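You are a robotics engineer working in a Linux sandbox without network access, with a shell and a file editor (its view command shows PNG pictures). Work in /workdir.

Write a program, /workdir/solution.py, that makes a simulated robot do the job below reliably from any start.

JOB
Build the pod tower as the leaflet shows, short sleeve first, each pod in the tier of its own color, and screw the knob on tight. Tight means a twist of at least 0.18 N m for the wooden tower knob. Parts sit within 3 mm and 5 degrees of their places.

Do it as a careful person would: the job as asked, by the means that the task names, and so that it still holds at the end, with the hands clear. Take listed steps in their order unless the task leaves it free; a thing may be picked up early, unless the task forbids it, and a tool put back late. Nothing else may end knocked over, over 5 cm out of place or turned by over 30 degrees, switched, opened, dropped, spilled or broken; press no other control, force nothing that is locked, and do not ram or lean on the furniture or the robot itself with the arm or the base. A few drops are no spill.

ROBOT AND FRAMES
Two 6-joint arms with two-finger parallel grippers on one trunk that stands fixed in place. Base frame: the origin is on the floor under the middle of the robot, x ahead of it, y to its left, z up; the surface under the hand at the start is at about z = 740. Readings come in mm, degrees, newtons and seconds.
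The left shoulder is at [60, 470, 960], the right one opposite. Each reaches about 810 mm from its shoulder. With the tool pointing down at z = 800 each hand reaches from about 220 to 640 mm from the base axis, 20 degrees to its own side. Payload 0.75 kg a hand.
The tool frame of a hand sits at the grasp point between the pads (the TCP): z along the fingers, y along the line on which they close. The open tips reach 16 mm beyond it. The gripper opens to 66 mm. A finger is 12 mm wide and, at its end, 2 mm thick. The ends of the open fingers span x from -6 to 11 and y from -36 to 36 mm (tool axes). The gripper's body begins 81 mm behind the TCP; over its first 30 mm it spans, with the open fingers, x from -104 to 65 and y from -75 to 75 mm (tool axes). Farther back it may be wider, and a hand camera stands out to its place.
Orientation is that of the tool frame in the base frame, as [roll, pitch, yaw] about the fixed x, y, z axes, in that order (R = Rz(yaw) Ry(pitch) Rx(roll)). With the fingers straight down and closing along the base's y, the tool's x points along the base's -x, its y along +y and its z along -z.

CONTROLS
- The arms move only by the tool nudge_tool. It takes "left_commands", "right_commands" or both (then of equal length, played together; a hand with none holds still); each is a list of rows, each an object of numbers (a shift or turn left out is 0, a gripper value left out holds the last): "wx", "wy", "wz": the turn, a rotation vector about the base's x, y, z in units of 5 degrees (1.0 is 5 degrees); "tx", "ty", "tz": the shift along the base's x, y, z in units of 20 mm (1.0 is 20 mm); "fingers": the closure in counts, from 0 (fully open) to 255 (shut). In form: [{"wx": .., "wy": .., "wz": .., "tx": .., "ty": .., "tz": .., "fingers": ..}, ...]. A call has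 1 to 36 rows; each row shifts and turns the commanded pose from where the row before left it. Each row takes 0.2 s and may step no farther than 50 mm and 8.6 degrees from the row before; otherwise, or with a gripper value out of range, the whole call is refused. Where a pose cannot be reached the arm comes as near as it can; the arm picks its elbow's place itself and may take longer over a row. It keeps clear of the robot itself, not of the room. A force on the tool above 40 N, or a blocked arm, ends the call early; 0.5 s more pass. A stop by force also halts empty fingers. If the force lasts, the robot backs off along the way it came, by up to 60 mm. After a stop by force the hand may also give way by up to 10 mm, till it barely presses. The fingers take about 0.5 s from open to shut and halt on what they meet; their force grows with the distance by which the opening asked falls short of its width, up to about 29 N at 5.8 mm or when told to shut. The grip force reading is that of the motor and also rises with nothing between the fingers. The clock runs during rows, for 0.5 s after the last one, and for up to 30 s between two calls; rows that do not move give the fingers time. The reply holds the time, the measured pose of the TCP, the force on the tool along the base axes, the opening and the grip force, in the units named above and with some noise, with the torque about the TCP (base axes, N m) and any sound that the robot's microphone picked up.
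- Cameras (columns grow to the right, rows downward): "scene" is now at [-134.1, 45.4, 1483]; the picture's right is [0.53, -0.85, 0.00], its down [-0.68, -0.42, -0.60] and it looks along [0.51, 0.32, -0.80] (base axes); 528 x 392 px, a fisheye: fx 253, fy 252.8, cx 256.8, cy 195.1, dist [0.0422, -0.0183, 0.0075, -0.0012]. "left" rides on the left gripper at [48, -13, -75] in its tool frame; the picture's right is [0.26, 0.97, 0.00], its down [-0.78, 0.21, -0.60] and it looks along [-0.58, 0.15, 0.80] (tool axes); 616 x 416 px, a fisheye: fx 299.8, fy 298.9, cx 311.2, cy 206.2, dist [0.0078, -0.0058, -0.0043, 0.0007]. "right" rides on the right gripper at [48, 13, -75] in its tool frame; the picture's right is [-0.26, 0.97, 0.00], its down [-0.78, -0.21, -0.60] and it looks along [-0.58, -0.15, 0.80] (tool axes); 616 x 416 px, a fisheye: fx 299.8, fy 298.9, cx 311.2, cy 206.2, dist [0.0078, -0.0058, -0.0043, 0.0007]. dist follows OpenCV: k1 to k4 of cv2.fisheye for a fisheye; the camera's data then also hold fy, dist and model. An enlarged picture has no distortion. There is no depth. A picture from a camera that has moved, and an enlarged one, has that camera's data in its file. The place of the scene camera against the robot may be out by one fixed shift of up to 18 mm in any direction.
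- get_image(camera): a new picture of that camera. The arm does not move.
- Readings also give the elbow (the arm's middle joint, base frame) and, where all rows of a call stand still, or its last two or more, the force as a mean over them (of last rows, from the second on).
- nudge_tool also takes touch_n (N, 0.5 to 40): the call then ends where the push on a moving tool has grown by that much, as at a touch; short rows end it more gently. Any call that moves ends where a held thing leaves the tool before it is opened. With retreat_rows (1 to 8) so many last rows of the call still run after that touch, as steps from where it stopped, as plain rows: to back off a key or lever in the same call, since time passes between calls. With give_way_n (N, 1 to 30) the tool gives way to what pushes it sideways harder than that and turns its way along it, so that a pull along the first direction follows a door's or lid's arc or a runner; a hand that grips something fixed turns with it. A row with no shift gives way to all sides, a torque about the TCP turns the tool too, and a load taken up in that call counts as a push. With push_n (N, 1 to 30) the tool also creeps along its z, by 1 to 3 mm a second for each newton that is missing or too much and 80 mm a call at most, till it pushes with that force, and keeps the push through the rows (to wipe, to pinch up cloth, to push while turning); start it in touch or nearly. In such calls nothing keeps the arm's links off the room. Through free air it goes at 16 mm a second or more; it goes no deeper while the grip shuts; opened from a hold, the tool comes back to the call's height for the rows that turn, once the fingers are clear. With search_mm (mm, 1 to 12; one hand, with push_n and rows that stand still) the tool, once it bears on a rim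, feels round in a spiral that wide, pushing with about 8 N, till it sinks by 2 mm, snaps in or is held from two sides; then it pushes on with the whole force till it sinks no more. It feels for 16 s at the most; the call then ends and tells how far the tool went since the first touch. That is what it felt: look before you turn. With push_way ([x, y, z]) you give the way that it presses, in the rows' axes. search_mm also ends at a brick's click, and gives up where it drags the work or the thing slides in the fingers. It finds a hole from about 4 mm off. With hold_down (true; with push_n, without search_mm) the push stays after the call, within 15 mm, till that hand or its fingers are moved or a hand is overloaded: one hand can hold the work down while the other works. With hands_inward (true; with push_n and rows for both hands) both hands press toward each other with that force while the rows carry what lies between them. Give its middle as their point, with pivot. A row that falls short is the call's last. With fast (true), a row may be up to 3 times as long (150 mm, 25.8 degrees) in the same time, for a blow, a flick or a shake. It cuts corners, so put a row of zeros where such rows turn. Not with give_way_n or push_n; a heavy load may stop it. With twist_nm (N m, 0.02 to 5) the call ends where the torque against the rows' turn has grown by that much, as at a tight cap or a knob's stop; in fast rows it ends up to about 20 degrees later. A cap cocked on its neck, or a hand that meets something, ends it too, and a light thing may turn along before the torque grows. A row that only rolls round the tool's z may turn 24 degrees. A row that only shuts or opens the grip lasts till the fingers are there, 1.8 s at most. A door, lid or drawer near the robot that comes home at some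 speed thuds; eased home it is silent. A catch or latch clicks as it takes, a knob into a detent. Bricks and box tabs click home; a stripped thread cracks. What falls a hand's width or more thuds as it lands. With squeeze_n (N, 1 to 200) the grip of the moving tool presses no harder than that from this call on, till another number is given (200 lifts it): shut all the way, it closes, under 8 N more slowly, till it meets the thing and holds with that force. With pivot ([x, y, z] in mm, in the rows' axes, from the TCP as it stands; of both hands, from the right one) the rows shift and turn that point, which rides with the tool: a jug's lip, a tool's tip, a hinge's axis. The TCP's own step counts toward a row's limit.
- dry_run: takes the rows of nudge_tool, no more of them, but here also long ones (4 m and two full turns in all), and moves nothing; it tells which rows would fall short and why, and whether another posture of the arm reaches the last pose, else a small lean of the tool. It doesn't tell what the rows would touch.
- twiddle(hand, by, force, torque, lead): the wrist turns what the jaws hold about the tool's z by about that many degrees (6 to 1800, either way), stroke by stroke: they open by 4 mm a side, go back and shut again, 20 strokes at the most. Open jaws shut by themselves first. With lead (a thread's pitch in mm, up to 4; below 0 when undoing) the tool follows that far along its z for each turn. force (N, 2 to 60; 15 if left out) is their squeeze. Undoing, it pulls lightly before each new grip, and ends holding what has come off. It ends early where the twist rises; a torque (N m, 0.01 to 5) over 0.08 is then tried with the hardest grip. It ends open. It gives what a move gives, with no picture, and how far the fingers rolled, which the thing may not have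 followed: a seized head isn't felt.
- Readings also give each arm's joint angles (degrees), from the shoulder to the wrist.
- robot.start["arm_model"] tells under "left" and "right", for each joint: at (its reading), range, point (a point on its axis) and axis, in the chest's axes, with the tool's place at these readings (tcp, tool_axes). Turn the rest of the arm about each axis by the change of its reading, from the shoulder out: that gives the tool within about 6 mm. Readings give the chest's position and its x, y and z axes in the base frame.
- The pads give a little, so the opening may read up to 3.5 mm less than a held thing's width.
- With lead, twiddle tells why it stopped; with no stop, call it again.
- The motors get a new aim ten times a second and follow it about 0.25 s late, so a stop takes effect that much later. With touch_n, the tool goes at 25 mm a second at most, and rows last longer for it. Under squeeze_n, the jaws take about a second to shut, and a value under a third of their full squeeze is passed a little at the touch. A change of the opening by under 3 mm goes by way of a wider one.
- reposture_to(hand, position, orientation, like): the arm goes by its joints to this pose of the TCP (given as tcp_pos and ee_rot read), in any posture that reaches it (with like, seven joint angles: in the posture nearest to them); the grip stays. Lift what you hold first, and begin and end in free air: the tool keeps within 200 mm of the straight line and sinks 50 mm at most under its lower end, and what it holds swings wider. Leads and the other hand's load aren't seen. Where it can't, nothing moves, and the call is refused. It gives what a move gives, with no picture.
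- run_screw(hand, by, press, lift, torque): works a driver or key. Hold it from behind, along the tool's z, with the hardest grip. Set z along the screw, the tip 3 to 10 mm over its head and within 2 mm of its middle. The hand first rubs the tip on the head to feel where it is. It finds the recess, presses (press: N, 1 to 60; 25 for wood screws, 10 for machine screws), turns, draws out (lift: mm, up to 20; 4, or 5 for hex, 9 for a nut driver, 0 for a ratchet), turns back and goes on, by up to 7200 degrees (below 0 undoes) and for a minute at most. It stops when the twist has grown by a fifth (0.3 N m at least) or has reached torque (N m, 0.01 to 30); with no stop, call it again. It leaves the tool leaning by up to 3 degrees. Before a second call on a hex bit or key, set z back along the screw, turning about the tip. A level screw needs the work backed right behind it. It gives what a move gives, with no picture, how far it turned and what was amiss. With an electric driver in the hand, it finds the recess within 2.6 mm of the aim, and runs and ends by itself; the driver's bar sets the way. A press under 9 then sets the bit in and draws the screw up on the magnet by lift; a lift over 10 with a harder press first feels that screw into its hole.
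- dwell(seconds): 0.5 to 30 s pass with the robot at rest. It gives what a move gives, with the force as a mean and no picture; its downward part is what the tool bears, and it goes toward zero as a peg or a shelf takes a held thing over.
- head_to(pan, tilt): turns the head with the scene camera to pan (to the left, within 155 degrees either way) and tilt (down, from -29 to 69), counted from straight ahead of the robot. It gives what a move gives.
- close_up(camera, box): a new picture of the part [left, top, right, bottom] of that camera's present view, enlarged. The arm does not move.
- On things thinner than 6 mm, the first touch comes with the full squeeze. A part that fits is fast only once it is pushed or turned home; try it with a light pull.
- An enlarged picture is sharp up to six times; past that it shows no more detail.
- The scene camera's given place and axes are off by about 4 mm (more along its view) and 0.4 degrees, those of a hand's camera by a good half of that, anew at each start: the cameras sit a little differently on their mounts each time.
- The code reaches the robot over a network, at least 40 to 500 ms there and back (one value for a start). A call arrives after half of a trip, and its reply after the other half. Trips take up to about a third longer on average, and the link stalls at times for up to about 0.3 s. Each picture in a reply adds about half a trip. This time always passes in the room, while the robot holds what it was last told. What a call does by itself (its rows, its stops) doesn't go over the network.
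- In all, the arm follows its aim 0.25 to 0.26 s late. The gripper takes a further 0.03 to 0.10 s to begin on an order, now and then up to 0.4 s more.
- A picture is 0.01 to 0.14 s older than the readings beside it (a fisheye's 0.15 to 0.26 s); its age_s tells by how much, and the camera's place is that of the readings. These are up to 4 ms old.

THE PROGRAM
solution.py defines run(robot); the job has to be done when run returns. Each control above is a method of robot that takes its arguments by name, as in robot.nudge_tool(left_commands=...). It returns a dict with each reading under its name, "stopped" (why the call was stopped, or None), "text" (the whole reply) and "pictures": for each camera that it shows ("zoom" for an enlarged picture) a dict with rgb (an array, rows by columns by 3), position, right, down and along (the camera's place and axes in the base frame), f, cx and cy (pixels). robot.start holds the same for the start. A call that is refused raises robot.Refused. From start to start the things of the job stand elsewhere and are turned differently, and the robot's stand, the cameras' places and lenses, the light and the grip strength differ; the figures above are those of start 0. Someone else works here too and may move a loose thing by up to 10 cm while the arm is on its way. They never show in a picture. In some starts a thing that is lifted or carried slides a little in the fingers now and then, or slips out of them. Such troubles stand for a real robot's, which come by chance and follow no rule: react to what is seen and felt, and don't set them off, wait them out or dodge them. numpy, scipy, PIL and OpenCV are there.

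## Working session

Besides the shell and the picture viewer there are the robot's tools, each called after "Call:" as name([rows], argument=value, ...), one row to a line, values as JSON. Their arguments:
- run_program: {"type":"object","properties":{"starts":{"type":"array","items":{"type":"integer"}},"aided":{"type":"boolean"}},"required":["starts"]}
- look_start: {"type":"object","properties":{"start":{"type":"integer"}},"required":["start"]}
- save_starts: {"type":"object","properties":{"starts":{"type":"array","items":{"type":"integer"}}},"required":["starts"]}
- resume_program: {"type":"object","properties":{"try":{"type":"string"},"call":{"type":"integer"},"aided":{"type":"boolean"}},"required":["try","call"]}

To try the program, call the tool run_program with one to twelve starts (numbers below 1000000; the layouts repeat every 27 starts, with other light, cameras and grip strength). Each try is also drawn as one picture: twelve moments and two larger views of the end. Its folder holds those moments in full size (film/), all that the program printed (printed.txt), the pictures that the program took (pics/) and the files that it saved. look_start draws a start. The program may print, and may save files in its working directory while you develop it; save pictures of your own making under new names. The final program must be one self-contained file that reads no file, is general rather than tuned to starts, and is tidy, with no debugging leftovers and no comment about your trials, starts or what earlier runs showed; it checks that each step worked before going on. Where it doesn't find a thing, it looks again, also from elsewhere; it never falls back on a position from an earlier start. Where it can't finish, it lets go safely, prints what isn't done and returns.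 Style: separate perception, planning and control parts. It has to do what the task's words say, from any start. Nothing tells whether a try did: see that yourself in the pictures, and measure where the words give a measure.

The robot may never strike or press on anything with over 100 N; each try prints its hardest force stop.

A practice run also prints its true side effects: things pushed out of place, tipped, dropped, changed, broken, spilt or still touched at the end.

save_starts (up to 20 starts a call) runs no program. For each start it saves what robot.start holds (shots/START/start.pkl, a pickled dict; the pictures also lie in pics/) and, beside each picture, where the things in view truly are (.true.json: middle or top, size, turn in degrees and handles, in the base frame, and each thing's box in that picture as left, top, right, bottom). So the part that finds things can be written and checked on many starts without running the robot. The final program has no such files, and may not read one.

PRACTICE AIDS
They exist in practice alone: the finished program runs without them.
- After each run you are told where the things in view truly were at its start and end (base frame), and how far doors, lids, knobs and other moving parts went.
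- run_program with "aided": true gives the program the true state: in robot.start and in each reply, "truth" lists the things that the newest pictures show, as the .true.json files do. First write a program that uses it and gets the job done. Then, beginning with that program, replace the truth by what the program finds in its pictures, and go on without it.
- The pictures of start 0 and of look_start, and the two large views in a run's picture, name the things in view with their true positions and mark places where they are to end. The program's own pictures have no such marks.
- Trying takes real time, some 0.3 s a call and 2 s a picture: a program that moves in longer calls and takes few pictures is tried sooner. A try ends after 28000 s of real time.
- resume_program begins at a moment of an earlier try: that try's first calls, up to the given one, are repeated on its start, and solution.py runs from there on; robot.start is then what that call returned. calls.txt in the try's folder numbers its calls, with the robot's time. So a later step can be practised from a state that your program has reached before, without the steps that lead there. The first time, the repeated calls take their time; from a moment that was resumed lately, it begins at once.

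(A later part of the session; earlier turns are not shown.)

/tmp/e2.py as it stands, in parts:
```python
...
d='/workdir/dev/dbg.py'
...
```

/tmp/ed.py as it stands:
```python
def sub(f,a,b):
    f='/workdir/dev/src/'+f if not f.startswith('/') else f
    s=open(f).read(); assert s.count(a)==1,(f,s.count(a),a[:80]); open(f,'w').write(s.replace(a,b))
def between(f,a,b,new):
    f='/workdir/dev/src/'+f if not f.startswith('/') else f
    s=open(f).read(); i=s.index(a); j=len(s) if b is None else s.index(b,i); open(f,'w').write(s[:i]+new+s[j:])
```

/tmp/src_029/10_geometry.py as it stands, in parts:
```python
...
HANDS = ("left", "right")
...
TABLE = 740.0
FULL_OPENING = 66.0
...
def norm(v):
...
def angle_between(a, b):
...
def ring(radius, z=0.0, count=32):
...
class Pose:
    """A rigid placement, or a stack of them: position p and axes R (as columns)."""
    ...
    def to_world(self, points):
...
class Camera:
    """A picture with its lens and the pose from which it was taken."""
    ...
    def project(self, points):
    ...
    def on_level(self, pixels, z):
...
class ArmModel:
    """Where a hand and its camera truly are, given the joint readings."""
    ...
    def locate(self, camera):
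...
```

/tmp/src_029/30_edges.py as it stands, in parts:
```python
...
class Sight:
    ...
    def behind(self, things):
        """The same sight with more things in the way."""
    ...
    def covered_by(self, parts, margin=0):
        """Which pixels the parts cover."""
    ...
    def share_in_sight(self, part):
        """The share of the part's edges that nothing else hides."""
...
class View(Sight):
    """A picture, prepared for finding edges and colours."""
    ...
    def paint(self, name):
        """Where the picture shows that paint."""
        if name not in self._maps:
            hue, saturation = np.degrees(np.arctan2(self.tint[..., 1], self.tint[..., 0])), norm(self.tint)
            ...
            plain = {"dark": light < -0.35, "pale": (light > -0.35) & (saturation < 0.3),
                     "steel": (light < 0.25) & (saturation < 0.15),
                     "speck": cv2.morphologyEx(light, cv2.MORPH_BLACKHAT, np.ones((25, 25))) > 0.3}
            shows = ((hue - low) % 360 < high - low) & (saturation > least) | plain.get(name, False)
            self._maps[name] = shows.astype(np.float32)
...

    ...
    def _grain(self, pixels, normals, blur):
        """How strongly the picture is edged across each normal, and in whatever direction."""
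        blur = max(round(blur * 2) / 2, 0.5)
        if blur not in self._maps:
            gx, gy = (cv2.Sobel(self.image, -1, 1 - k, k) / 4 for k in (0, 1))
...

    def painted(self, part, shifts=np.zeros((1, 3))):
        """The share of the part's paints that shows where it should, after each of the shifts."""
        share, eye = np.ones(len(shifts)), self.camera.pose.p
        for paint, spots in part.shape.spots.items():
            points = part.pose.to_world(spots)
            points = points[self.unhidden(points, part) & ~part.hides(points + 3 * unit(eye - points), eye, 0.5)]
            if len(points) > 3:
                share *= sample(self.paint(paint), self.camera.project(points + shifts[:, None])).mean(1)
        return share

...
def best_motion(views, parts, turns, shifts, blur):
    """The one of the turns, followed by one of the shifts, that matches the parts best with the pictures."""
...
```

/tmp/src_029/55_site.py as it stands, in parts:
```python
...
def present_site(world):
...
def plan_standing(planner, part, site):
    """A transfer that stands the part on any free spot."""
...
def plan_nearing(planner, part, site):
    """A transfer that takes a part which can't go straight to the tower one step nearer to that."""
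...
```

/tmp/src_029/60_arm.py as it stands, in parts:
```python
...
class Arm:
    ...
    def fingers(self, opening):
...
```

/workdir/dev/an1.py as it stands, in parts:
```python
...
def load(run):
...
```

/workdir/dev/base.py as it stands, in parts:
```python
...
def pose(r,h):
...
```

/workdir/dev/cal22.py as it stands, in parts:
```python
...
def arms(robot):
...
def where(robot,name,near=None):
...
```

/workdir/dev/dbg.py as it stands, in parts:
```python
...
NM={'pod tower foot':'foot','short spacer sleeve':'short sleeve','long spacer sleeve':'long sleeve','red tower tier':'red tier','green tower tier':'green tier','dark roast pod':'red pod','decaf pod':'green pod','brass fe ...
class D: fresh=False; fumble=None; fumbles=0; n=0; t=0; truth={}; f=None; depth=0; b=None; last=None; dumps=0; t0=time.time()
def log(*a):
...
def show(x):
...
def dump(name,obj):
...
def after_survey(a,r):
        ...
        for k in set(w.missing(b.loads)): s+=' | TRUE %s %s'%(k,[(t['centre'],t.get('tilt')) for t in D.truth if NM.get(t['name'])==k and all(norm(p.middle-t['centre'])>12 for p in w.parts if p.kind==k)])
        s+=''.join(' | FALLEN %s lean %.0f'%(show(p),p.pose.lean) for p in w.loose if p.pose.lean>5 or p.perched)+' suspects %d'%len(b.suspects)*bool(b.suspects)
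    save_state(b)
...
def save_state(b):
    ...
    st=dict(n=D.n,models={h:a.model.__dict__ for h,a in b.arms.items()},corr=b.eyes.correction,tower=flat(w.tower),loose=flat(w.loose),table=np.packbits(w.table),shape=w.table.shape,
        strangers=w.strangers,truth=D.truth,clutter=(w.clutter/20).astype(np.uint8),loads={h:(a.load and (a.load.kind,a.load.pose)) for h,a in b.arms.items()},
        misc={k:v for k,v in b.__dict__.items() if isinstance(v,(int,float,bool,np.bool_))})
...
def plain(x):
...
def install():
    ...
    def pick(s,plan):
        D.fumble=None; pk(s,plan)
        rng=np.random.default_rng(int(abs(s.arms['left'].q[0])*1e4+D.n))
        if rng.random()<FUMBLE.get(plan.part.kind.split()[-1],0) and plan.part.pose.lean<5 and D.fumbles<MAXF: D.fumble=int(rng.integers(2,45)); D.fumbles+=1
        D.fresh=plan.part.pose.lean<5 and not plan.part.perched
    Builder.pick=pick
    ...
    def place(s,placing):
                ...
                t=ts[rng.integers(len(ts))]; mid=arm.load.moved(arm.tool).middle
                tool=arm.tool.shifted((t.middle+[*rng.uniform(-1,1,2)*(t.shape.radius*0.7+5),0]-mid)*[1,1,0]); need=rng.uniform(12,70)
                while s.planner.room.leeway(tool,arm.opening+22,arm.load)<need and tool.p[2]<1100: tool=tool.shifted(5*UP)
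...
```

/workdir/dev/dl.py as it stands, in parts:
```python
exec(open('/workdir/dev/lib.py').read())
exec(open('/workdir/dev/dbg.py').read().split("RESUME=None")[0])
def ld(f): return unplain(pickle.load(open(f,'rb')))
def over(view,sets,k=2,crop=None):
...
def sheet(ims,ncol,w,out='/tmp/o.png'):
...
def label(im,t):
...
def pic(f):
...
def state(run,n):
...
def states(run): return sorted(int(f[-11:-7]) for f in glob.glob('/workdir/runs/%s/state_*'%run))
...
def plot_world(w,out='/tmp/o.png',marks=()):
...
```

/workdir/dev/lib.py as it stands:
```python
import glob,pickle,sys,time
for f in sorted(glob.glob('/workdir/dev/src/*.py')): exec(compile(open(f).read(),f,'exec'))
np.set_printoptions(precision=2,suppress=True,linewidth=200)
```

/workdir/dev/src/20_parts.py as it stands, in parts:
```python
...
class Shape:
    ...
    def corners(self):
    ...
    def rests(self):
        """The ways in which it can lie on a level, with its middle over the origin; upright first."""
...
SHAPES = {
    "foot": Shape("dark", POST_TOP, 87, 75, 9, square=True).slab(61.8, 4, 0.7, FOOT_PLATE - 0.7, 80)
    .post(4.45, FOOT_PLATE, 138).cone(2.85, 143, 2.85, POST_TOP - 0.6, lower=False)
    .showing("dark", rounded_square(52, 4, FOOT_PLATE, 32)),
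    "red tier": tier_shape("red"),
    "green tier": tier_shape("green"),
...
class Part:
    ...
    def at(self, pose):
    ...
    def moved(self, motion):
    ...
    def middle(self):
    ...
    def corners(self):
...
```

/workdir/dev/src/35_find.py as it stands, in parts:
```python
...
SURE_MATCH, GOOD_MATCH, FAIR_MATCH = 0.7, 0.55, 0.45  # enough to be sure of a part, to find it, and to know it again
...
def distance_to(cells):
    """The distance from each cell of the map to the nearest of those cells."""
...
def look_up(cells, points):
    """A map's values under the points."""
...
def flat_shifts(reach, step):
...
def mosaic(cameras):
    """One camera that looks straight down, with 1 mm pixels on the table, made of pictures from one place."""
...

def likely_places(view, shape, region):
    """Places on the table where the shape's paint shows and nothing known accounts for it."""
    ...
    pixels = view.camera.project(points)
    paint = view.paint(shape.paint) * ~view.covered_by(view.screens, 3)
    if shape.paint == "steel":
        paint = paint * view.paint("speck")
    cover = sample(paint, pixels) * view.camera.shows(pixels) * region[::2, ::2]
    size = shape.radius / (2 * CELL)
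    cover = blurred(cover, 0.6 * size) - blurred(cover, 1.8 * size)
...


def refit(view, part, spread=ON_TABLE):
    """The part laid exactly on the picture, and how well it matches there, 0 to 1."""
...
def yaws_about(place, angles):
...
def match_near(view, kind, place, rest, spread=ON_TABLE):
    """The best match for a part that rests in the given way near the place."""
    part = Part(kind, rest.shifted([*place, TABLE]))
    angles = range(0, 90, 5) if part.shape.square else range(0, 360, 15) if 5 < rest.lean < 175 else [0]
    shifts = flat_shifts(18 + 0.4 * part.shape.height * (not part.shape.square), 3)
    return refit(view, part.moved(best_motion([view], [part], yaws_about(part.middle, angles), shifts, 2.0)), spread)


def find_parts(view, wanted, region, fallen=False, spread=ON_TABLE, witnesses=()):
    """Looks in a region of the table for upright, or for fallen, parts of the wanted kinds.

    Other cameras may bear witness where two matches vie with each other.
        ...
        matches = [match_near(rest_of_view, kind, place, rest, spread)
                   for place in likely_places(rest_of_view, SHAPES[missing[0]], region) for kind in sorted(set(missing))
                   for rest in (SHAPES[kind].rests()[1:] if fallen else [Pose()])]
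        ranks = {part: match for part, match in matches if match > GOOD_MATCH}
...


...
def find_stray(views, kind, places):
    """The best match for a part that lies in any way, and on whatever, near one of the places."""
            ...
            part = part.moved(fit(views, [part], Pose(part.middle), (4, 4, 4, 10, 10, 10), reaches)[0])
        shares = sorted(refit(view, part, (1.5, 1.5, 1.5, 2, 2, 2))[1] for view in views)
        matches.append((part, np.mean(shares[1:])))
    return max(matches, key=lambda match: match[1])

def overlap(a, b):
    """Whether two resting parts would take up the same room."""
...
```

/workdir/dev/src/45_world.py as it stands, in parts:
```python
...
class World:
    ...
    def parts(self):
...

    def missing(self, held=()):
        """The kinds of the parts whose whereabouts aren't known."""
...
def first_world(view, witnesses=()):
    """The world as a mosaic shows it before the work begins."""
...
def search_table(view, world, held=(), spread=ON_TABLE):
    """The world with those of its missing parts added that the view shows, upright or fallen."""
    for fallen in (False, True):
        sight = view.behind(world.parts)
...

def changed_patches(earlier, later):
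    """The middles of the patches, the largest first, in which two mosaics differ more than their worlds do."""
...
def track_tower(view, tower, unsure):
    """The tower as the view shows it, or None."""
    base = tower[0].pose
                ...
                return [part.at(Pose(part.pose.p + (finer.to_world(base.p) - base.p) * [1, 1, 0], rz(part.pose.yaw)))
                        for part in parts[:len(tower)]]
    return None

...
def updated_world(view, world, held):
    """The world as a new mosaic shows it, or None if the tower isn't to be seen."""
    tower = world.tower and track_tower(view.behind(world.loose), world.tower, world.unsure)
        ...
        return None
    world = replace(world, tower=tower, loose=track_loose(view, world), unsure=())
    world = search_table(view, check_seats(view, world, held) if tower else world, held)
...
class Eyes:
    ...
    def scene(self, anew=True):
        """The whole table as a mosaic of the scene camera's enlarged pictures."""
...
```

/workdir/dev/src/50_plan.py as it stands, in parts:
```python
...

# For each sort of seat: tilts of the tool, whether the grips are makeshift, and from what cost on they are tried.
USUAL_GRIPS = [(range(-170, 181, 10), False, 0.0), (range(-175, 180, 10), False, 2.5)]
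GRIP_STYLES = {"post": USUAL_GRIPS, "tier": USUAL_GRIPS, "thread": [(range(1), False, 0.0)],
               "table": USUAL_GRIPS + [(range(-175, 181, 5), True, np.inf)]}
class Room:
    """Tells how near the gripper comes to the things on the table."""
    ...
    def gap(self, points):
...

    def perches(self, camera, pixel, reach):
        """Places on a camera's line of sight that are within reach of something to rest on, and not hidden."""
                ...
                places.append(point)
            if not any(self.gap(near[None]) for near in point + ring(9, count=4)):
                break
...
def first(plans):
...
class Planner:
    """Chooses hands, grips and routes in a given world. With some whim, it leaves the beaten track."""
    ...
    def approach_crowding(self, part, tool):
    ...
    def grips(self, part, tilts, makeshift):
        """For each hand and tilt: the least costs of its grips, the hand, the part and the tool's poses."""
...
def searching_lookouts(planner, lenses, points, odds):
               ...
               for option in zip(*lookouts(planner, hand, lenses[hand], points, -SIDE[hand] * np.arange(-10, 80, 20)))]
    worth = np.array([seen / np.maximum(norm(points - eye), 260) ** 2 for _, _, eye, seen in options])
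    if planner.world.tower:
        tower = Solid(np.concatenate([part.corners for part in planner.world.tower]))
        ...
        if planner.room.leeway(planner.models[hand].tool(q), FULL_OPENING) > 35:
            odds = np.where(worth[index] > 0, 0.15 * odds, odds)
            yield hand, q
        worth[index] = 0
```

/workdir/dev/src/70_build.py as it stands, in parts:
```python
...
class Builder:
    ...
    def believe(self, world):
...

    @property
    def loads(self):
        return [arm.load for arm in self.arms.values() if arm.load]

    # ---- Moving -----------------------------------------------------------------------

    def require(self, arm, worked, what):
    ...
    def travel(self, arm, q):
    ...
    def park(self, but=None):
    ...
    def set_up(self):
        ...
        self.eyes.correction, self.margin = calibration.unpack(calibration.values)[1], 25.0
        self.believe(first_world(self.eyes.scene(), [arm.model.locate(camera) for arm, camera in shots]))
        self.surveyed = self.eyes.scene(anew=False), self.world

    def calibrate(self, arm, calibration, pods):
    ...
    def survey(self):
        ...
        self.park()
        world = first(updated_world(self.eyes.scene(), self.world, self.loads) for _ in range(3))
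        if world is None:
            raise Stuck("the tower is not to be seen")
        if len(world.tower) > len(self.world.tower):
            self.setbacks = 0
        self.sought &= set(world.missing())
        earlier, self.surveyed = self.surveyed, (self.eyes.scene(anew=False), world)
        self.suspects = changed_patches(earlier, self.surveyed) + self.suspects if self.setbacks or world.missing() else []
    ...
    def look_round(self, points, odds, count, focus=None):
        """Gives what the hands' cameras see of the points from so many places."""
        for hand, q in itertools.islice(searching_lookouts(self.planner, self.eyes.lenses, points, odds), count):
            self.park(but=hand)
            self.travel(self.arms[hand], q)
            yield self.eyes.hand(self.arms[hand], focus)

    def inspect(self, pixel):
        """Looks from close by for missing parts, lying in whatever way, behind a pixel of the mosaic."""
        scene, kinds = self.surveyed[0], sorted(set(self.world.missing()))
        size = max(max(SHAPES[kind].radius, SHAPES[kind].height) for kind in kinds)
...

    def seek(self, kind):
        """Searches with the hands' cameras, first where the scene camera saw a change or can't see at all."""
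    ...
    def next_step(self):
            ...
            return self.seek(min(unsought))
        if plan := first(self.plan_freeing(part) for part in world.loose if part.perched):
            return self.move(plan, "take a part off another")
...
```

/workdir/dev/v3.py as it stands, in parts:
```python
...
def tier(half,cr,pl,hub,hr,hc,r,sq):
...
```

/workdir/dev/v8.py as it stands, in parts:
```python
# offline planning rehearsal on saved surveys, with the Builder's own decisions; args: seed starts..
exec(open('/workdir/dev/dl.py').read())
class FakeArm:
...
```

```bash
cd /workdir; cat >> dev/dl.py <<'E'
def scene_at(run,n):
    st=state(run,n)
    if 'scene' in st: return View(st['scene'])
    calls=[int(l.split()[0]) for l in open('/workdir/runs/%s/calls.txt'%run) if 'close_up' in l or 'get_image' in l]
    fs=sorted(glob.glob('/workdir/runs/%s/pics/*.png'%run),key=lambda f:int(os.path.basename(f).split('_')[0]))[3:]
    fs=[f for c,f in zip(calls,fs) if c<=n and json.load(open(f[:-4]+'.json'))['position'][2]>1400]
    cams=[Camera(pic(f)) for f in fs[:1]+fs[-3:]]
    return View(mosaic([t.at(st['corr']@t.told) for t in cams]))
E
python - <<'E'
exec(open('/tmp/ed.py').read())
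sub('/workdir/dev/dbg.py',"strangers=w.strangers,","strangers=w.strangers,scene=b.surveyed[0].camera,")
E
cat > /tmp/t7.py <<'E'
exec(open('/workdir/dev/dl.py').read())
os.makedirs('/tmp/fs',exist_ok=True); k=0
for run in sorted(glob.glob('runs/030_*')+glob.glob('runs/029_*')):
    run=run[5:]; seen=[]
    if not os.path.exists('runs/%s/calls.txt'%run): continue
    for n in states(run):
        st=state(run,n)
        for t in st.get('truth',[]):
            kind=NM.get(t['name'])
            if kind and t.get('tilt',0)>20 and 745<t['centre'][2]<765 and not SHAPES[kind].square and all(norm(np.array(t['centre'])-s)>8 for s in seen):
                seen.append(np.array(t['centre'])); w=st['world']
                w=replace(w,loose=[p for p in w.loose if norm(p.middle-t['centre'])>15 and any(NM.get(u['name'])==p.kind and norm(p.middle-u['centre'])<15 for u in st['truth'])])
                pickle.dump(plain((scene_at(run,n).camera,w,st['strangers'],kind,t)),open('/tmp/fs/%s_%04d_%d.pkl'%(run,n,k),'wb')); k+=1
print(k)
E
python /tmp/t7.py; cat > /tmp/t8.py <<'E'
exec(open('/workdir/dev/dl.py').read())
ims=[]
for f in sorted(glob.glob('/tmp/fs/*')):
    cam,w,strangers,kind,t=ld(f); w.strangers=strangers; v=View(cam); t0=time.time()
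    w2=search_table(v,w); new=[p for p in w2.loose if p not in w.loose]
    good=[p for p in new if p.kind==kind and norm(p.middle-t['centre'])<9 and abs(p.pose.lean-t['tilt'])<12]
    s=v.behind(w.parts)
    print(f[8:-4],kind,t['centre'],t['tilt'],'OK %.2f'%refit(s,good[0])[1] if good else 'MISS',['%s %s %.0f %.2f'%(p.kind,p.middle.round(),p.pose.lean,refit(s,p)[1]) for p in new if p not in good],'%.0fs'%(time.time()-t0),flush=True)
    if not good:
        q=np.array(t['centre'][:2]); r=max((match_near(s,kind,q,rest) for rest in SHAPES[kind].rests()),key=lambda r:r[1])
        pl=likely_places(s,SHAPES[kind],distance_to(w.table)<15)
        ims.append(label(cv2.resize(over(v,[([r[0]],(255,255,0))],4,60),(300,300)),'%s %.2f p%.2f near %.0f'%(f[12:-4],r[1],s.painted(r[0])[0],norm(pl-q).min() if len(pl) else -1)))
if ims: sheet(ims,4,300)
E
python /tmp/t8.py
```

```text
26
029_start4_0403_0 short sleeve [464.0, -171.0, 750.0] 90 OK 0.61 [] 4s
029_start4_0473_1 red pod [357.0, -122.0, 762.0] 180 OK 0.85 [] 2s
029_start4_0572_2 red pod [331.0, -128.0, 761.0] 77 OK 0.88 [] 2s
029_start4_0623_3 long sleeve [447.0, 197.0, 750.0] 90 MISS [] 5s
029_start4_0662_4 long sleeve [486.0, 256.0, 750.0] 90 MISS [] 5s
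029_start7_0100_5 red pod [549.0, -190.0, 761.0] 77 MISS [] 12s
029_start7_0100_6 knob [572.0, -130.0, 755.0] 71 MISS [] 12s
029_start7_0124_7 short sleeve [404.0, -333.0, 756.0] 90 MISS [] 4s
030_start100_0068_8 green pod [533.0, 258.0, 761.0] 77 MISS [] 5s
030_start100_0186_9 long sleeve [344.0, 67.0, 750.0] 90 MISS [] 13s
030_start100_0294_10 knob [589.0, -200.0, 756.0] 67 MISS ['red pod [ 535. -493.  761.] 75 0.75'] 23s
030_start100_0325_11 green pod [568.0, -362.0, 762.0] 180 OK 0.87 ['red pod [ 535. -493.  761.] 75 0.75'] 23s
030_start100_0355_12 short sleeve [376.0, -76.0, 750.0] 90 OK 0.63 ['red pod [ 535. -494.  761.] 75 0.80'] 24s
030_start102_0402_13 long sleeve [338.0, 27.0, 750.0] 90 MISS ['long sleeve [757. 110. 750.] 90 0.57'] 5s
030_start102_0425_14 green pod [656.0, 114.0, 761.0] 77 OK 0.81 [] 9s
030_start102_0463_15 knob [437.0, -388.0, 755.0] 71 OK 0.58 [] 15s
030_start103_0105_16 knob [410.0, -22.0, 757.0] 180 MISS ['knob [399. -22. 757.] 0 0.59'] 1s
030_start103_0142_17 knob [382.0, -281.0, 757.0] 180 OK 0.75 [] 10s
030_start103_0206_18 knob [383.0, -338.0, 755.0] 71 MISS [] 9s
030_start103_0478_19 knob [491.0, -168.0, 755.0] 71 MISS [] 11s
030_start103_0521_20 green pod [195.0, 259.0, 760.0] 129 MISS [] 4s
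030_start104_0462_21 ferrule [280.0, 54.0, 753.0] 90 MISS [] 4s
030_start104_0559_22 green pod [397.0, 251.0, 762.0] 180 OK 0.79 [] 4s
030_start107_0222_23 green pod [598.0, 168.0, 762.0] 180 OK 0.83 [] 5s
030_start107_0237_24 long sleeve [368.0, -163.0, 750.0] 90 OK 0.61 [] 6s
030_start107_0277_25 ferrule [522.0, 182.0, 753.0] 90 MISS [] 1s
```

View /tmp/o.png

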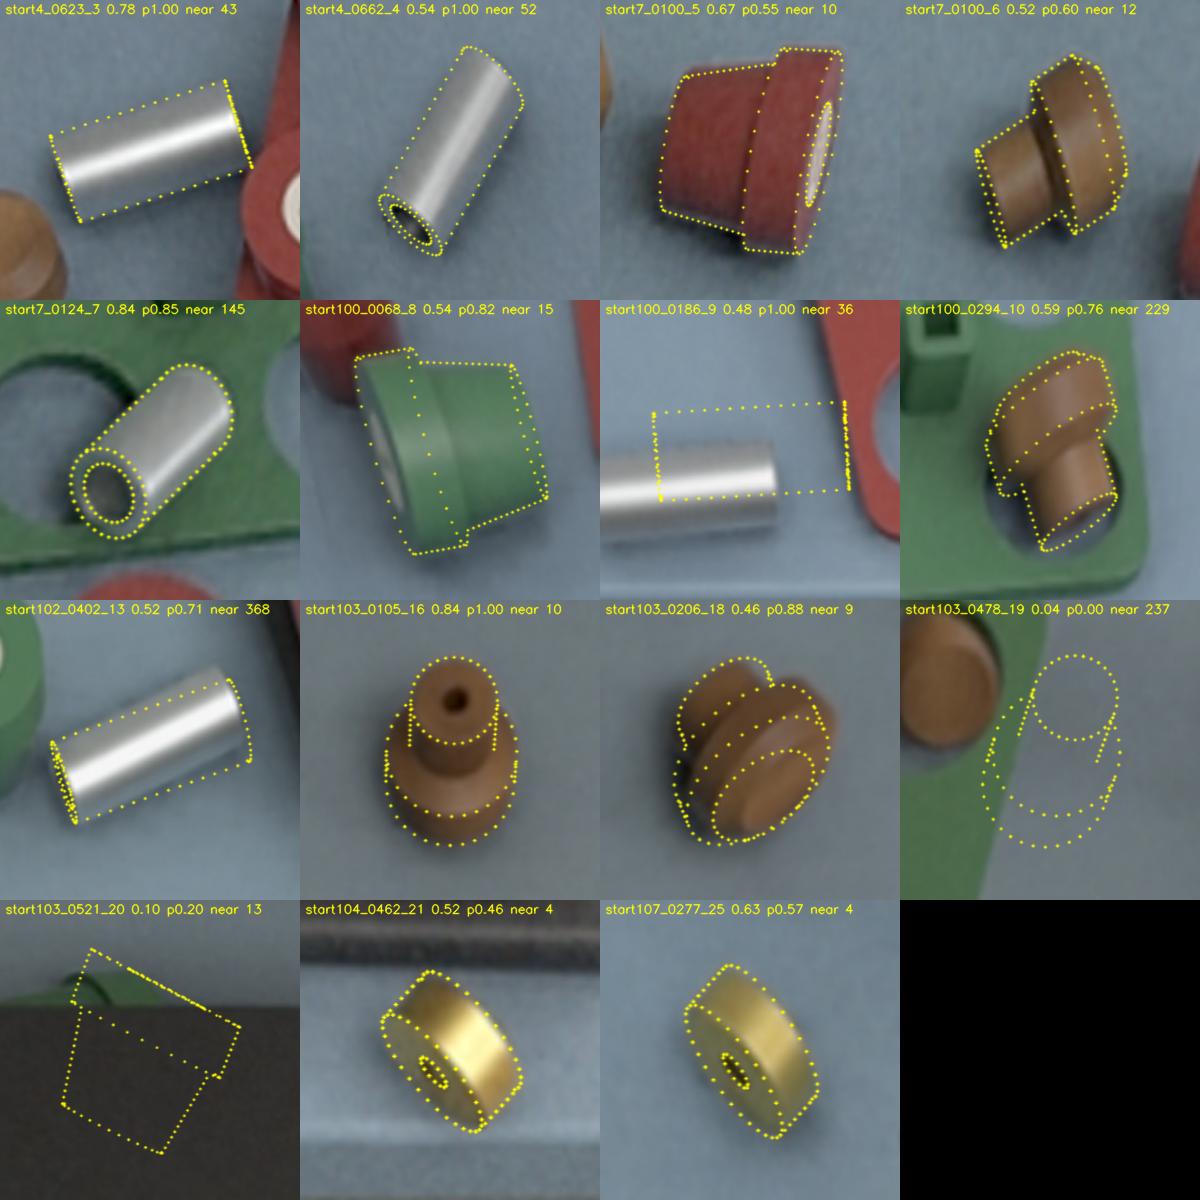

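```bash
cd /workdir; cat > /tmp/e3.py <<'E'
exec(open('/tmp/ed.py').read())
sub('30_edges.py','''                     "speck": cv2.morphologyEx(light, cv2.MORPH_BLACKHAT, np.ones((25, 25))) > 0.3}
''','''                     "speck": cv2.morphologyEx(light, cv2.MORPH_BLACKHAT, np.ones((25, 25))) > 0.3,
                     "glint": cv2.morphologyEx(light, cv2.MORPH_TOPHAT, np.ones((25, 25))) > 0.3}
''')
sub('30_edges.py','''"steel": (light < 0.25) & (saturation < 0.15),''','''"steel": saturation < 0.15,''') if 0 else None
sub('30_edges.py','''        blur = max(round(blur * 2) / 2, 0.5)
''','''        blur = 1.4 ** max(round(np.log(blur) / np.log(1.4)), -2)
''')
sub('30_edges.py','''        """The share of the part's paints that shows where it should, after each of the shifts."""
        share, eye = np.ones(len(shifts)), self.camera.pose.p
        for paint, spots in part.shape.spots.items():
            points = part.pose.to_world(spots)
''','''        """The share of the part's paints that shows where it should, after each of the shifts.

        The ends of a lying part may be in deep shade, so only its main paint counts.
        """
        share, eye = np.ones(len(shifts)), self.camera.pose.p
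        for paint in [part.shape.paint] if 30 < part.pose.lean < 150 else part.shape.spots:
            points = part.pose.to_world(part.shape.spots[paint])
''')
sub('35_find.py','''    paint = view.paint(shape.paint) * ~view.covered_by(view.screens, 3)
    if shape.paint == "steel":
        paint = paint * view.paint("speck")
''','''    paint = view.paint(shape.paint)
    if shape.paint == "steel":
        paint = np.maximum(paint * view.paint("speck"), view.paint("glint") * fallen)
    paint = paint * ~view.covered_by(view.screens, 3)
''')
sub('35_find.py','def likely_places(view, shape, region):','def likely_places(view, shape, region, fallen):')
between('35_find.py','''    angles = range(0, 90, 5) if part''','''def find_parts(''','''    shifts = flat_shifts(18 + 0.4 * part.shape.height * (not part.shape.square), 3)
    sets = [range(0, 90, 5)] if part.shape.square else [range(k, 360, 16) for k in (0, 8)] if 5 < rest.lean < 175 else [[0]]
    motions = [best_motion([view], [part], yaws_about(part.middle, angles), shifts, 2.0) for angles in sets]
    return max((refit(view, part.moved(motion), spread) for motion in motions), key=lambda match: match[1])


''')
sub('35_find.py','''    """Looks in a region of the table for upright, or for fallen, parts of the wanted kinds.''','''    """Looks in a region of the table for upright parts of the wanted kinds, and if need be for fallen ones.''')
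sub('35_find.py','''                   for place in likely_places(rest_of_view, SHAPES[missing[0]], region) for kind in sorted(set(missing))
                   for rest in (SHAPES[kind].rests()[1:] if fallen else [Pose()])]''','''                   for place in likely_places(rest_of_view, SHAPES[missing[0]], region, fallen)
                   for kind in sorted(set(missing)) for rest in (SHAPES[kind].rests() if fallen else [Pose()])]''')
between('45_world.py','''    for fallen in (False, True):''','''def changed_patches(''','''    sight, doubtful = view.behind(world.parts), distance_to(world.strangers | ~world.table) < 15
    found = [part for part in find_parts(sight, world.missing(held), world.table, True, spread)
             if not any(overlap(part, other) for other in world.parts)
             and (not look_up(doubtful, part.middle) or refit(sight, part, spread)[1] > SURE_MATCH)]
    return replace(world, tower=[p for p in found if p.kind == "foot"] or world.tower,
                   loose=world.loose + [p for p in found if p.kind != "foot"])


''')
sub('35_find.py','''        shares = sorted(refit(view, part, (1.5, 1.5, 1.5, 2, 2, 2))[1] for view in views)
        matches.append((part, np.mean(shares[1:])))
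''','''        shares = [refit(view, part, (2, 2, 2, 2, 2, 2))[1] for view in views if view.share_in_sight(part) > 0.35]
        matches.append((part, sum(shares) / max(len(shares), 2)))
''')
sub('50_plan.py','''    worth = np.array([seen / np.maximum(norm(points - eye), 260) ** 2 for _, _, eye, seen in options])
''','''    eyes = np.array([eye for _, _, eye, _ in options])
    worth = np.array([seen * (eye - points)[:, 2] / np.maximum(norm(points - eye), 240) ** 3 for _, _, eye, seen in options])
''')
sub('50_plan.py','''            odds = np.where(worth[index] > 0, 0.15 * odds, odds)
''','''            odds = np.where(worth[index] > 0, 0.15 * odds, odds)
            worth *= np.minimum(0.2 + norm(eyes - eyes[index]) / 170, 1)[:, None]
''')
sub('70_build.py','''            self.park(but=hand)
            self.travel(self.arms[hand], q)
            yield''','''            self.park(but=hand)
            self.arms[hand].fingers(FULL_OPENING)
            self.travel(self.arms[hand], q)
            yield''')
between('70_build.py','''        scene, kinds = self.surveyed[0]''','''    def seek(''','''        scene = self.surveyed[0]
        places = {kind: self.planner.room.perches(scene.camera, pixel, SHAPES[kind]) for kind in self.world.missing()}
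        points = np.concatenate(list(places.values()))
        around = np.concatenate([ring(SHAPES[kind].radius + 35, count=8) + p for kind in places for p in places[kind]])
        views = [scene, *self.look_round(points, np.ones(len(points)), 3, around)]
        for kind in places:
            part, match = find_stray([view.behind(self.world.parts) for view in views], kind, places[kind])
            if match > GOOD_MATCH:
                self.believe(replace(self.world, loose=self.world.loose + [part]))

''')
between('50_plan.py','''    def perches(self''','''            if not any(self.gap(near''','''    def perches(self, camera, pixel, shape):
        """Places on a camera's line of sight, not hidden from it, near which such a part might rest on something."""
        places, reach, apart = [], max(shape.height, shape.radius) / 2 + 5, max(20, shape.radius / 3)
        for point in camera.on_level(np.tile(pixel, (40, 1)), TABLE + np.linspace(205, 10, 40)):
            if min(self.gap(point[None]), point[2] - TABLE) < reach and (not places or norm(point - places[-1]) > apart):
                places.append(point)
''')
sub('/tmp/t8.py',"distance_to(w.table)<15)","w.table,True)")
E
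python /tmp/e3.py; python /tmp/t8.py
```

```text
029_start4_0403_0 short sleeve [464.0, -171.0, 750.0] 90 MISS [] 5s
029_start4_0473_1 red pod [357.0, -122.0, 762.0] 180 OK 0.85 [] 3s
029_start4_0572_2 red pod [331.0, -128.0, 761.0] 77 OK 0.88 [] 2s
029_start4_0623_3 long sleeve [447.0, 197.0, 750.0] 90 OK 0.78 [] 8s
029_start4_0662_4 long sleeve [486.0, 256.0, 750.0] 90 MISS [] 8s
029_start7_0100_5 red pod [549.0, -190.0, 761.0] 77 OK 0.68 [] 20s
029_start7_0100_6 knob [572.0, -130.0, 755.0] 71 MISS ['red pod [ 547. -198.  761.] 75 0.68'] 20s
029_start7_0124_7 short sleeve [404.0, -333.0, 756.0] 90 MISS [] 5s
030_start100_0068_8 green pod [533.0, 258.0, 761.0] 77 OK 0.64 [] 7s
030_start100_0186_9 long sleeve [344.0, 67.0, 750.0] 90 MISS ['red pod [ 535. -493.  761.] 75 0.71', 'green pod [528. 259. 761.] 75 0.64'] 20s
030_start100_0294_10 knob [589.0, -200.0, 756.0] 67 MISS ['red pod [ 535. -493.  761.] 75 0.74', 'green pod [527. 259. 761.] 75 0.69'] 37s
030_start100_0325_11 green pod [568.0, -362.0, 762.0] 180 OK 0.87 ['red pod [ 535. -494.  761.] 75 0.77', 'green pod [527. 259. 761.] 75 0.70', 'long sleeve [337.  67. 751.] 90 0.58'] 39s
030_start100_0355_12 short sleeve [376.0, -76.0, 750.0] 90 OK 0.64 ['red pod [ 535. -494.  761.] 75 0.80', 'green pod [527. 259. 761.] 75 0.65'] 42s
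030_start102_0402_13 long sleeve [338.0, 27.0, 750.0] 90 OK 0.75 [] 8s
030_start102_0425_14 green pod [656.0, 114.0, 761.0] 77 OK 0.82 [] 14s
030_start102_0463_15 knob [437.0, -388.0, 755.0] 71 OK 0.58 ['long sleeve [338.  30. 750.] 90 0.73'] 26s
030_start103_0105_16 knob [410.0, -22.0, 757.0] 180 OK 0.84 [] 18s
030_start103_0142_17 knob [382.0, -281.0, 757.0] 180 OK 0.75 [] 18s
030_start103_0206_18 knob [383.0, -338.0, 755.0] 71 OK 0.76 [] 18s
030_start103_0478_19 knob [491.0, -168.0, 755.0] 71 MISS [] 18s
030_start103_0521_20 green pod [195.0, 259.0, 760.0] 129 MISS [] 6s
030_start104_0462_21 ferrule [280.0, 54.0, 753.0] 90 MISS [] 6s
030_start104_0559_22 green pod [397.0, 251.0, 762.0] 180 OK 0.79 [] 6s
030_start107_0222_23 green pod [598.0, 168.0, 762.0] 180 OK 0.83 [] 7s
030_start107_0237_24 long sleeve [368.0, -163.0, 750.0] 90 MISS ['long sleeve [872.  83. 750.] 90 0.75'] 8s
030_start107_0277_25 ferrule [522.0, 182.0, 753.0] 90 OK 0.65 [] 1s
```

```bash
cd /workdir; cat > /tmp/e4.py <<'E'
exec(open('/tmp/ed.py').read())
sub('45_world.py','''find_parts(sight, world.missing(held), world.table, True, spread)''','''find_parts(sight, world.missing(held), world.table & (world.clutter < 100), True, spread)''')
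E
python /tmp/e4.py; cat > /tmp/t9.py <<'E'
exec(open('/workdir/dev/dl.py').read())
import resource
ims=[]
for f in sorted(glob.glob('/tmp/cs/*')):
    c=ld(f); t0=time.time(); kind=c['kind']; w=c['after'][1]; v=c['views'][0]
    if 'tier' in kind and len(sys.argv)<2: continue
    places=Room(w).perches(v.camera,v.camera.project(c['places'][0]),SHAPES[kind])
    p,m=find_stray(c['views'],kind,places); t=c['t']
    print(f[8:-4],kind,len(places),'%.2f (was %.2f)'%(m,c['r'][1]),t and (p.middle-t['centre'],round(p.pose.lean),t['tilt']),[round(x.share_in_sight(p),1) for x in c['views']],'%.0fs'%(time.time()-t0),flush=True)
print(resource.getrusage(0).ru_maxrss//1024)
E
(python /tmp/t8.py | grep -c OK) & python /tmp/t9.py | sed 's/np.float64//g'; wait
```

```text
15
100_0080_0 green pod 3 0.75 (was 0.42) (array([-5.9,  0.8, -0.8]), 77, 77) [(1.0), (0.0), (0.0), (1.0)] 11s
100_0168_1 long sleeve 5 0.69 (was 0.68) (array([-8.1,  0.5,  0.1]), 1, 0) [(1.0), (1.0), (0.8), (0.0)] 13s
100_0202_0 ferrule 5 0.29 (was 0.44) (array([-59.2,   5.6,  80.2]), 55, 0) [(1.0), (1.0), (1.0), (1.0)] 11s
100_0202_2 long sleeve 7 0.43 (was 0.52) None [(1.0), (1.0), (1.0), (1.0)] 21s
100_0232_5 long sleeve 2 0.27 (was 0.49) None [(0.8), (1.0), (1.0), (1.0)] 7s
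100_0275_0 ferrule 4 0.41 (was 0.47) None [(0.8), (0.7), (0.9), (0.9)] 9s
100_0275_1 green pod 10 0.78 (was 0.80) (array([-5.5,  0. ,  2.9]), 179, 180) [(1.0), (1.0), (1.0), (1.0)] 45s
100_0275_2 long sleeve 10 0.43 (was 0.53) None [(0.5), (0.5), (0.5), (0.5)] 21s
100_0275_6 long sleeve 2 0.33 (was 0.45) None [(1.0), (0.8), (1.0), (1.0)] 7s
100_0306_1 knob 2 0.72 (was 0.48) (array([-4.1,  0.1,  0.7]), 65, 67) [(0.9), (0.9), (0.0), (0.0)] 7s
100_0369_2 long sleeve 10 0.45 (was 0.53) None [(1.0), (1.0), (1.0), (1.0)] 21s
101_0343_0 green pod 3 0.28 (was 0.28) (array([-0.3,  6.6, 44.1]), 1, 0) [(1.0), (1.0), (1.0), (0.0)] 15s
101_0343_1 red pod 3 0.94 (was 0.94) (array([0.7, 2.6, 0.1]), 1, 0) [(1.0), (1.0), (1.0), (0.0)] 15s
101_0375_1 red pod 4 0.83 (was 0.87) (array([-3.2,  0.8,  0.5]), 1, 0) [(1.0), (1.0), (1.0), (0.5)] 20s
103_0493_0 knob 2 0.49 (was 0.53) None [(0.4), (0.3), (0.0), (0.4)] 9s
103_0534_1 green pod 3 0.62 (was 0.77) (array([-1.2, -0.3, -0.5]), 128, 129) [(1.0), (1.0), (0.9), (1.0)] 18s
104_0417_0 green pod 2 0.43 (was 0.29) (array([-9.2, -4. ,  9.6]), 77, 77) [(1.0), (0.0), (0.0), (0.0)] 5s
104_0468_0 ferrule 2 0.69 (was 0.70) (array([-0.6, -3.1, -0.5]), 88, 90) [(1.0), (1.0), (1.0), (0.0)] 5s
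104_0541_0 green pod 3 0.37 (was 0.35) (array([ 1.2, -3.2, -6.7]), 75, 77) [(1.0), (0.1), (0.0), (0.0)] 9s
104_0565_0 green pod 3 0.80 (was 0.80) (array([-1.3, -2.7, -0.4]), 77, 77) [(1.0), (0.1), (1.0), (0.7)] 17s
104_0593_0 green pod 7 0.81 (was 0.81) (array([-1.8, -3.3,  0.7]), 75, 77) [(0.9), (1.0), (1.0), (0.2)] 34s
107_0259_0 green pod 2 0.79 (was 0.79) (array([-1.2, -2.5,  0.5]), 1, 0) [(1.0), (0.9), (0.0), (0.4)] 9s
107_0283_0 ferrule 1 0.80 (was 0.52) (array([ 0.3, -2.7,  0.4]), 92, 90) [(1.0), (0.0), (0.0), (1.0)] 3s
107_0338_2 long sleeve 6 0.32 (was 0.31) (array([-72.5,   5.4, 103.7]), 20, 90) [(1.0), (0.0), (0.9), (1.0)] 12s
482
```

```bash
cd /workdir; cat > /tmp/e5.py <<'E'
exec(open('/tmp/ed.py').read())
sub('20_parts.py','''    @property
    def perched(self):
        """Whether it rests on something other than the table."""
        return self.corners[:, 2].min() > TABLE + 3 or all(abs(self.pose.lean - r.lean) > 5 for r in self.shape.rests())

''','')
sub('45_world.py','''    def missing(self, held=()):''','''    def perched(self, part):
        """Whether a loose part rests on something other than the table, or in a hole of a loose tier."""
        return (part.corners[:, 2].min() > TABLE + 4 or all(abs(part.pose.lean - r.lean) > 5 for r in part.shape.rests())
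                or any(overlap(part, other) and other.shape.square > part.shape.square for other in self.loose))

    def missing(self, held=()):''')
sub('70_build.py','if part.perched):','if world.perched(part)):')
between('45_world.py','''    """The world as a new mosaic shows it, or None''','''    world = replace(world, tower=tower, loose=track_loose''','''    """The world as a new mosaic shows it."""
    tower = world.tower and track_tower(view.behind(world.loose), world.tower, world.unsure)
''')
sub('45_world.py','''    """The tower as the view shows it, or None."""''','''    """The tower as the view shows it; as it was, if too much of it is covered."""''')
sub('45_world.py','''                        for part in parts[:len(tower)]]
    return None''','''                        for part in parts[:len(tower)]]
    return tower''')
between('70_build.py','''        world = first(updated_world(''','''        if len(world.tower) > len(self.world.tower):''','''        view = self.eyes.scene()
        world = updated_world(view, self.world, self.loads)
''')
sub('70_build.py','self.surveyed, (self.eyes.scene(anew=False), world)','self.surveyed, (view, world)')
sub('70_build.py','''        self.believe(first_world(self.eyes.scene(), [arm.model.locate(camera) for arm, camera in shots]))
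        self.surveyed = self.eyes.scene(anew=False), self.world
''','''        view = self.eyes.scene()
        self.believe(first_world(view, [arm.model.locate(camera) for arm, camera in shots]))
        self.surveyed = view, self.world
''')
d='/workdir/dev/dbg.py'
sub(d,"p.pose.lean>5 or p.perched","p.pose.lean>5 or w.perched(p)")
sub(d,"        D.fumble=None; pk(s,plan)\n","        D.fumble=None; fresh=plan.part.pose.lean<5 and not s.world.perched(plan.part); pk(s,plan)\n")
sub(d,"D.fresh=plan.part.pose.lean<5 and not plan.part.perched","D.fresh=fresh")
sub(d,"need=rng.uniform(12,70)","need=rng.uniform(9,25)")
sub(d,"(t.shape.radius*0.7+5)","(t.shape.radius*0.55)")
E
python /tmp/e5.py; cat > /tmp/t10.py <<'E'
exec(open('/workdir/dev/dl.py').read())
for f in sorted(glob.glob('/tmp/cs/*')):
    c=ld(f); t=c['t']; p=c['r'][0]; w=c['after'][1]; t0=time.time()
    if not t or norm(p.middle-t['centre'])>11: continue
    w=replace(w,loose=w.loose+[p]); pl=Planner(w,{h:ArmModel(h) for h in HANDS}); site=present_site(w)
    r=plan_nearing(pl,p,site) or plan_standing(pl,p,site)
    print(f[8:-4],p.kind,p.middle,round(p.pose.lean),w.perched(p),len(w.tower),show(r),'%.0fs'%(time.time()-t0),flush=True)
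E
python /tmp/t10.py
```

```text
100_0080_0 green pod [524.9 261.4 763.4] 77 False 1 None 32s
100_0168_1 long sleeve [589.9 218.5 773.1] 1 True 1 T(long sleeve@[590.  218.8 746.1] tilt1 cost0.9 Pl(left table [360.  60. 740.] rel0)) 0s
100_0202_3 red tier [396.4 -33.5 764. ] 8 True 1 None 18s
100_0275_1 green pod [506.5   7.  778.9] 179 True 1 None 57s
100_0306_1 knob [ 584.9 -199.9  756.7] 65 True 1 T(knob@[ 571.1 -206.7  749.5] tilt9 cost1.7 Pl(right table [ 534.  -271.9  750.4] rel0)) 15s
101_0343_1 red pod [ 381.7 -295.4  806.1] 1 True 3 T(red pod@[ 382.  -295.2  784.1] tilt60 cost1.3 Pl(right table [ 340. -100.  740.] rel0)) 1s
101_0375_1 red pod [326.8 424.9 806.5] 1 True 3 T(red pod@[327.1 424.7 784.5] tilt20 cost0.2 Pl(left table [420. 380. 740.] rel0)) 0s
102_0445_0 green tier [ 511.8 -131.   760.3] 7 True 7 None 27s
103_0534_1 green pod [193.8 258.7 759.5] 128 True 9 None 15s
104_0468_0 ferrule [279.4  50.9 752.5] 88 False 9 None 30s
104_0541_0 green pod [323.6  64.  886.5] 77 True 9 T(green pod@[344.7  67.  881.5] tilt23 cost1.1 Pl(left table [358.4 229.4 754.9] rel0)) 31s
104_0565_0 green pod [323.7  66.3 886.6] 77 True 9 T(green pod@[345.   69.1 881.8] tilt23 cost0.9 Pl(left table [498.4 209.4 754.9] rel0)) 32s
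104_0593_0 green pod [400.2  66.7 887.7] 75 True 9 T(green pod@[379.4  71.  882. ] tilt15 cost1.2 Pl(left table [480. 220. 740.] rel0)) 1s
107_0259_0 green pod [ 513.9 -165.4  768.4] 1 True 3 T(green pod@[ 514.  -165.6  746.4] tilt1 cost0.0 Pl(right table [420. -80. 740.] rel0)) 0s
107_0283_0 ferrule [522.4 179.3 753.5] 88 False 3 None 14s
107_0338_1 green tier [ 364.6 -187.9  768.5] 14 True 3 None 27s
```

```bash
cd /workdir; cat > /tmp/t11.py <<'E'
exec(open('/workdir/dev/dl.py').read())
ims=[]
for n in ['107_0283_0','104_0468_0','100_0275_1','100_0080_0']:
    c=ld('/tmp/cs/%s.pkl'%n); p=c['r'][0]; w=c['after'][1]
    w=replace(w,loose=w.loose+[p]); pl=Planner(w,{h:ArmModel(h) for h in HANDS}); site=present_site(w)
    ims.append(plot_world(w,None,[(p.middle,(255,0,255))])[100:560,250:950])
    print(n,p.kind,p.middle,p.pose.R[:,2])
    for tilts,mk,_ in GRIP_STYLES['table'][::2]:
        ok=[]
        for b,h,pp,tools in pl.grips(p,tilts,mk):
            for i in np.flatnonzero(np.isfinite(b)):
                cr=pl.approach_crowding(p,tools[i]); ok.append((h[0],round(angle_between(tools[i].R[:,2],-p.pose.R[:,2])),np.isfinite(cr)))
        print('  makeshift',mk,'reachable',sorted({(a,b) for a,b,c in ok}),'free',sorted({(a,b) for a,b,c in ok if c}))
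sheet(ims,2,700)
E
python /tmp/t11.py | cut -c1-700
```

```text
107_0283_0 ferrule [522.4 179.3 753.5] [ 0.8 -0.6  0. ]
  makeshift False reachable [('l', 80), ('l', 90), ('l', 100), ('l', 110), ('l', 120), ('l', 130)] free []
  makeshift True reachable [('l', 80), ('l', 85), ('l', 90), ('l', 95), ('l', 100), ('l', 105), ('l', 110), ('l', 115), ('l', 120), ('l', 125), ('l', 130), ('l', 135), ('l', 140)] free []
104_0468_0 ferrule [279.4  50.9 752.5] [ 0.8 -0.6  0. ]
  makeshift False reachable [('l', 60), ('l', 70), ('l', 80), ('l', 90), ('l', 100), ('l', 110), ('r', 30), ('r', 40), ('r', 50), ('r', 60), ('r', 70), ('r', 80)] free []
  makeshift True reachable [('l', 55), ('l', 60), ('l', 65), ('l', 70), ('l', 75), ('l', 80), ('l', 85), ('l', 90), ('l', 95), ('l', 100), ('l', 105), ('l', 110), ('l', 115), ('l', 120), ('l', 125), ('l', 130), ('l', 135), ('l', 140), ('l', 145), ('r', 25), ('r', 30), ('r', 35), ('r', 40), ('r', 45), ('r', 50), ('r', 55), ('r', 60), ('r', 65), ('r', 70), ('r', 75), ('r', 80), ('r', 85), ('r', 90), ('r', 95), ('r', 100), ('r', 105), ('r', 110), ('r', 115), ('r', 120)] free []
100_0275_1 green pod [506.5   7.  778.9] [ 0. -0. -1.]
  makeshift False reachable [('l', 120), ('l', 130), ('l', 140), ('l', 150), ('l', 160), ('r', 120), ('r', 130), ('r', 140), ('r', 150), ('r', 160)] free []
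  makeshift True reachable [('l', 120), ('l', 125), ('l', 130), ('l', 135), ('l', 140), ('l', 145), ('l', 150), ('l', 155), ('l', 160), ('l', 165), ('r', 120), ('r', 125), ('r', 130), ('r', 135), ('r', 140), ('r', 145), ('r', 150), ('r', 155), ('r', 160), ('r', 165)] free []
100_0080_0 green pod [524.9 261.4 763.4] [-0.4  0.9  0.2]
  makeshift False reachable [('l', 20), ('l', 30), ('l', 40), ('l', 50), ('l', 60), ('l', 70), ('l', 80), ('l', 90), ('l', 100), ('l', 110)] free []
  makeshift True reachable [('l', 15), ('l', 20), ('l', 25), ('l', 30), ('l', 35), ('l', 40), ('l', 45), ('l', 50), ('l', 55), ('l', 60), ('l', 65), ('l', 70), ('l', 75), ('l', 80), ('l', 85), ('l', 90), ('l', 95), ('l', 100), ('l', 105), ('l', 110), ('l', 115)] free []
```

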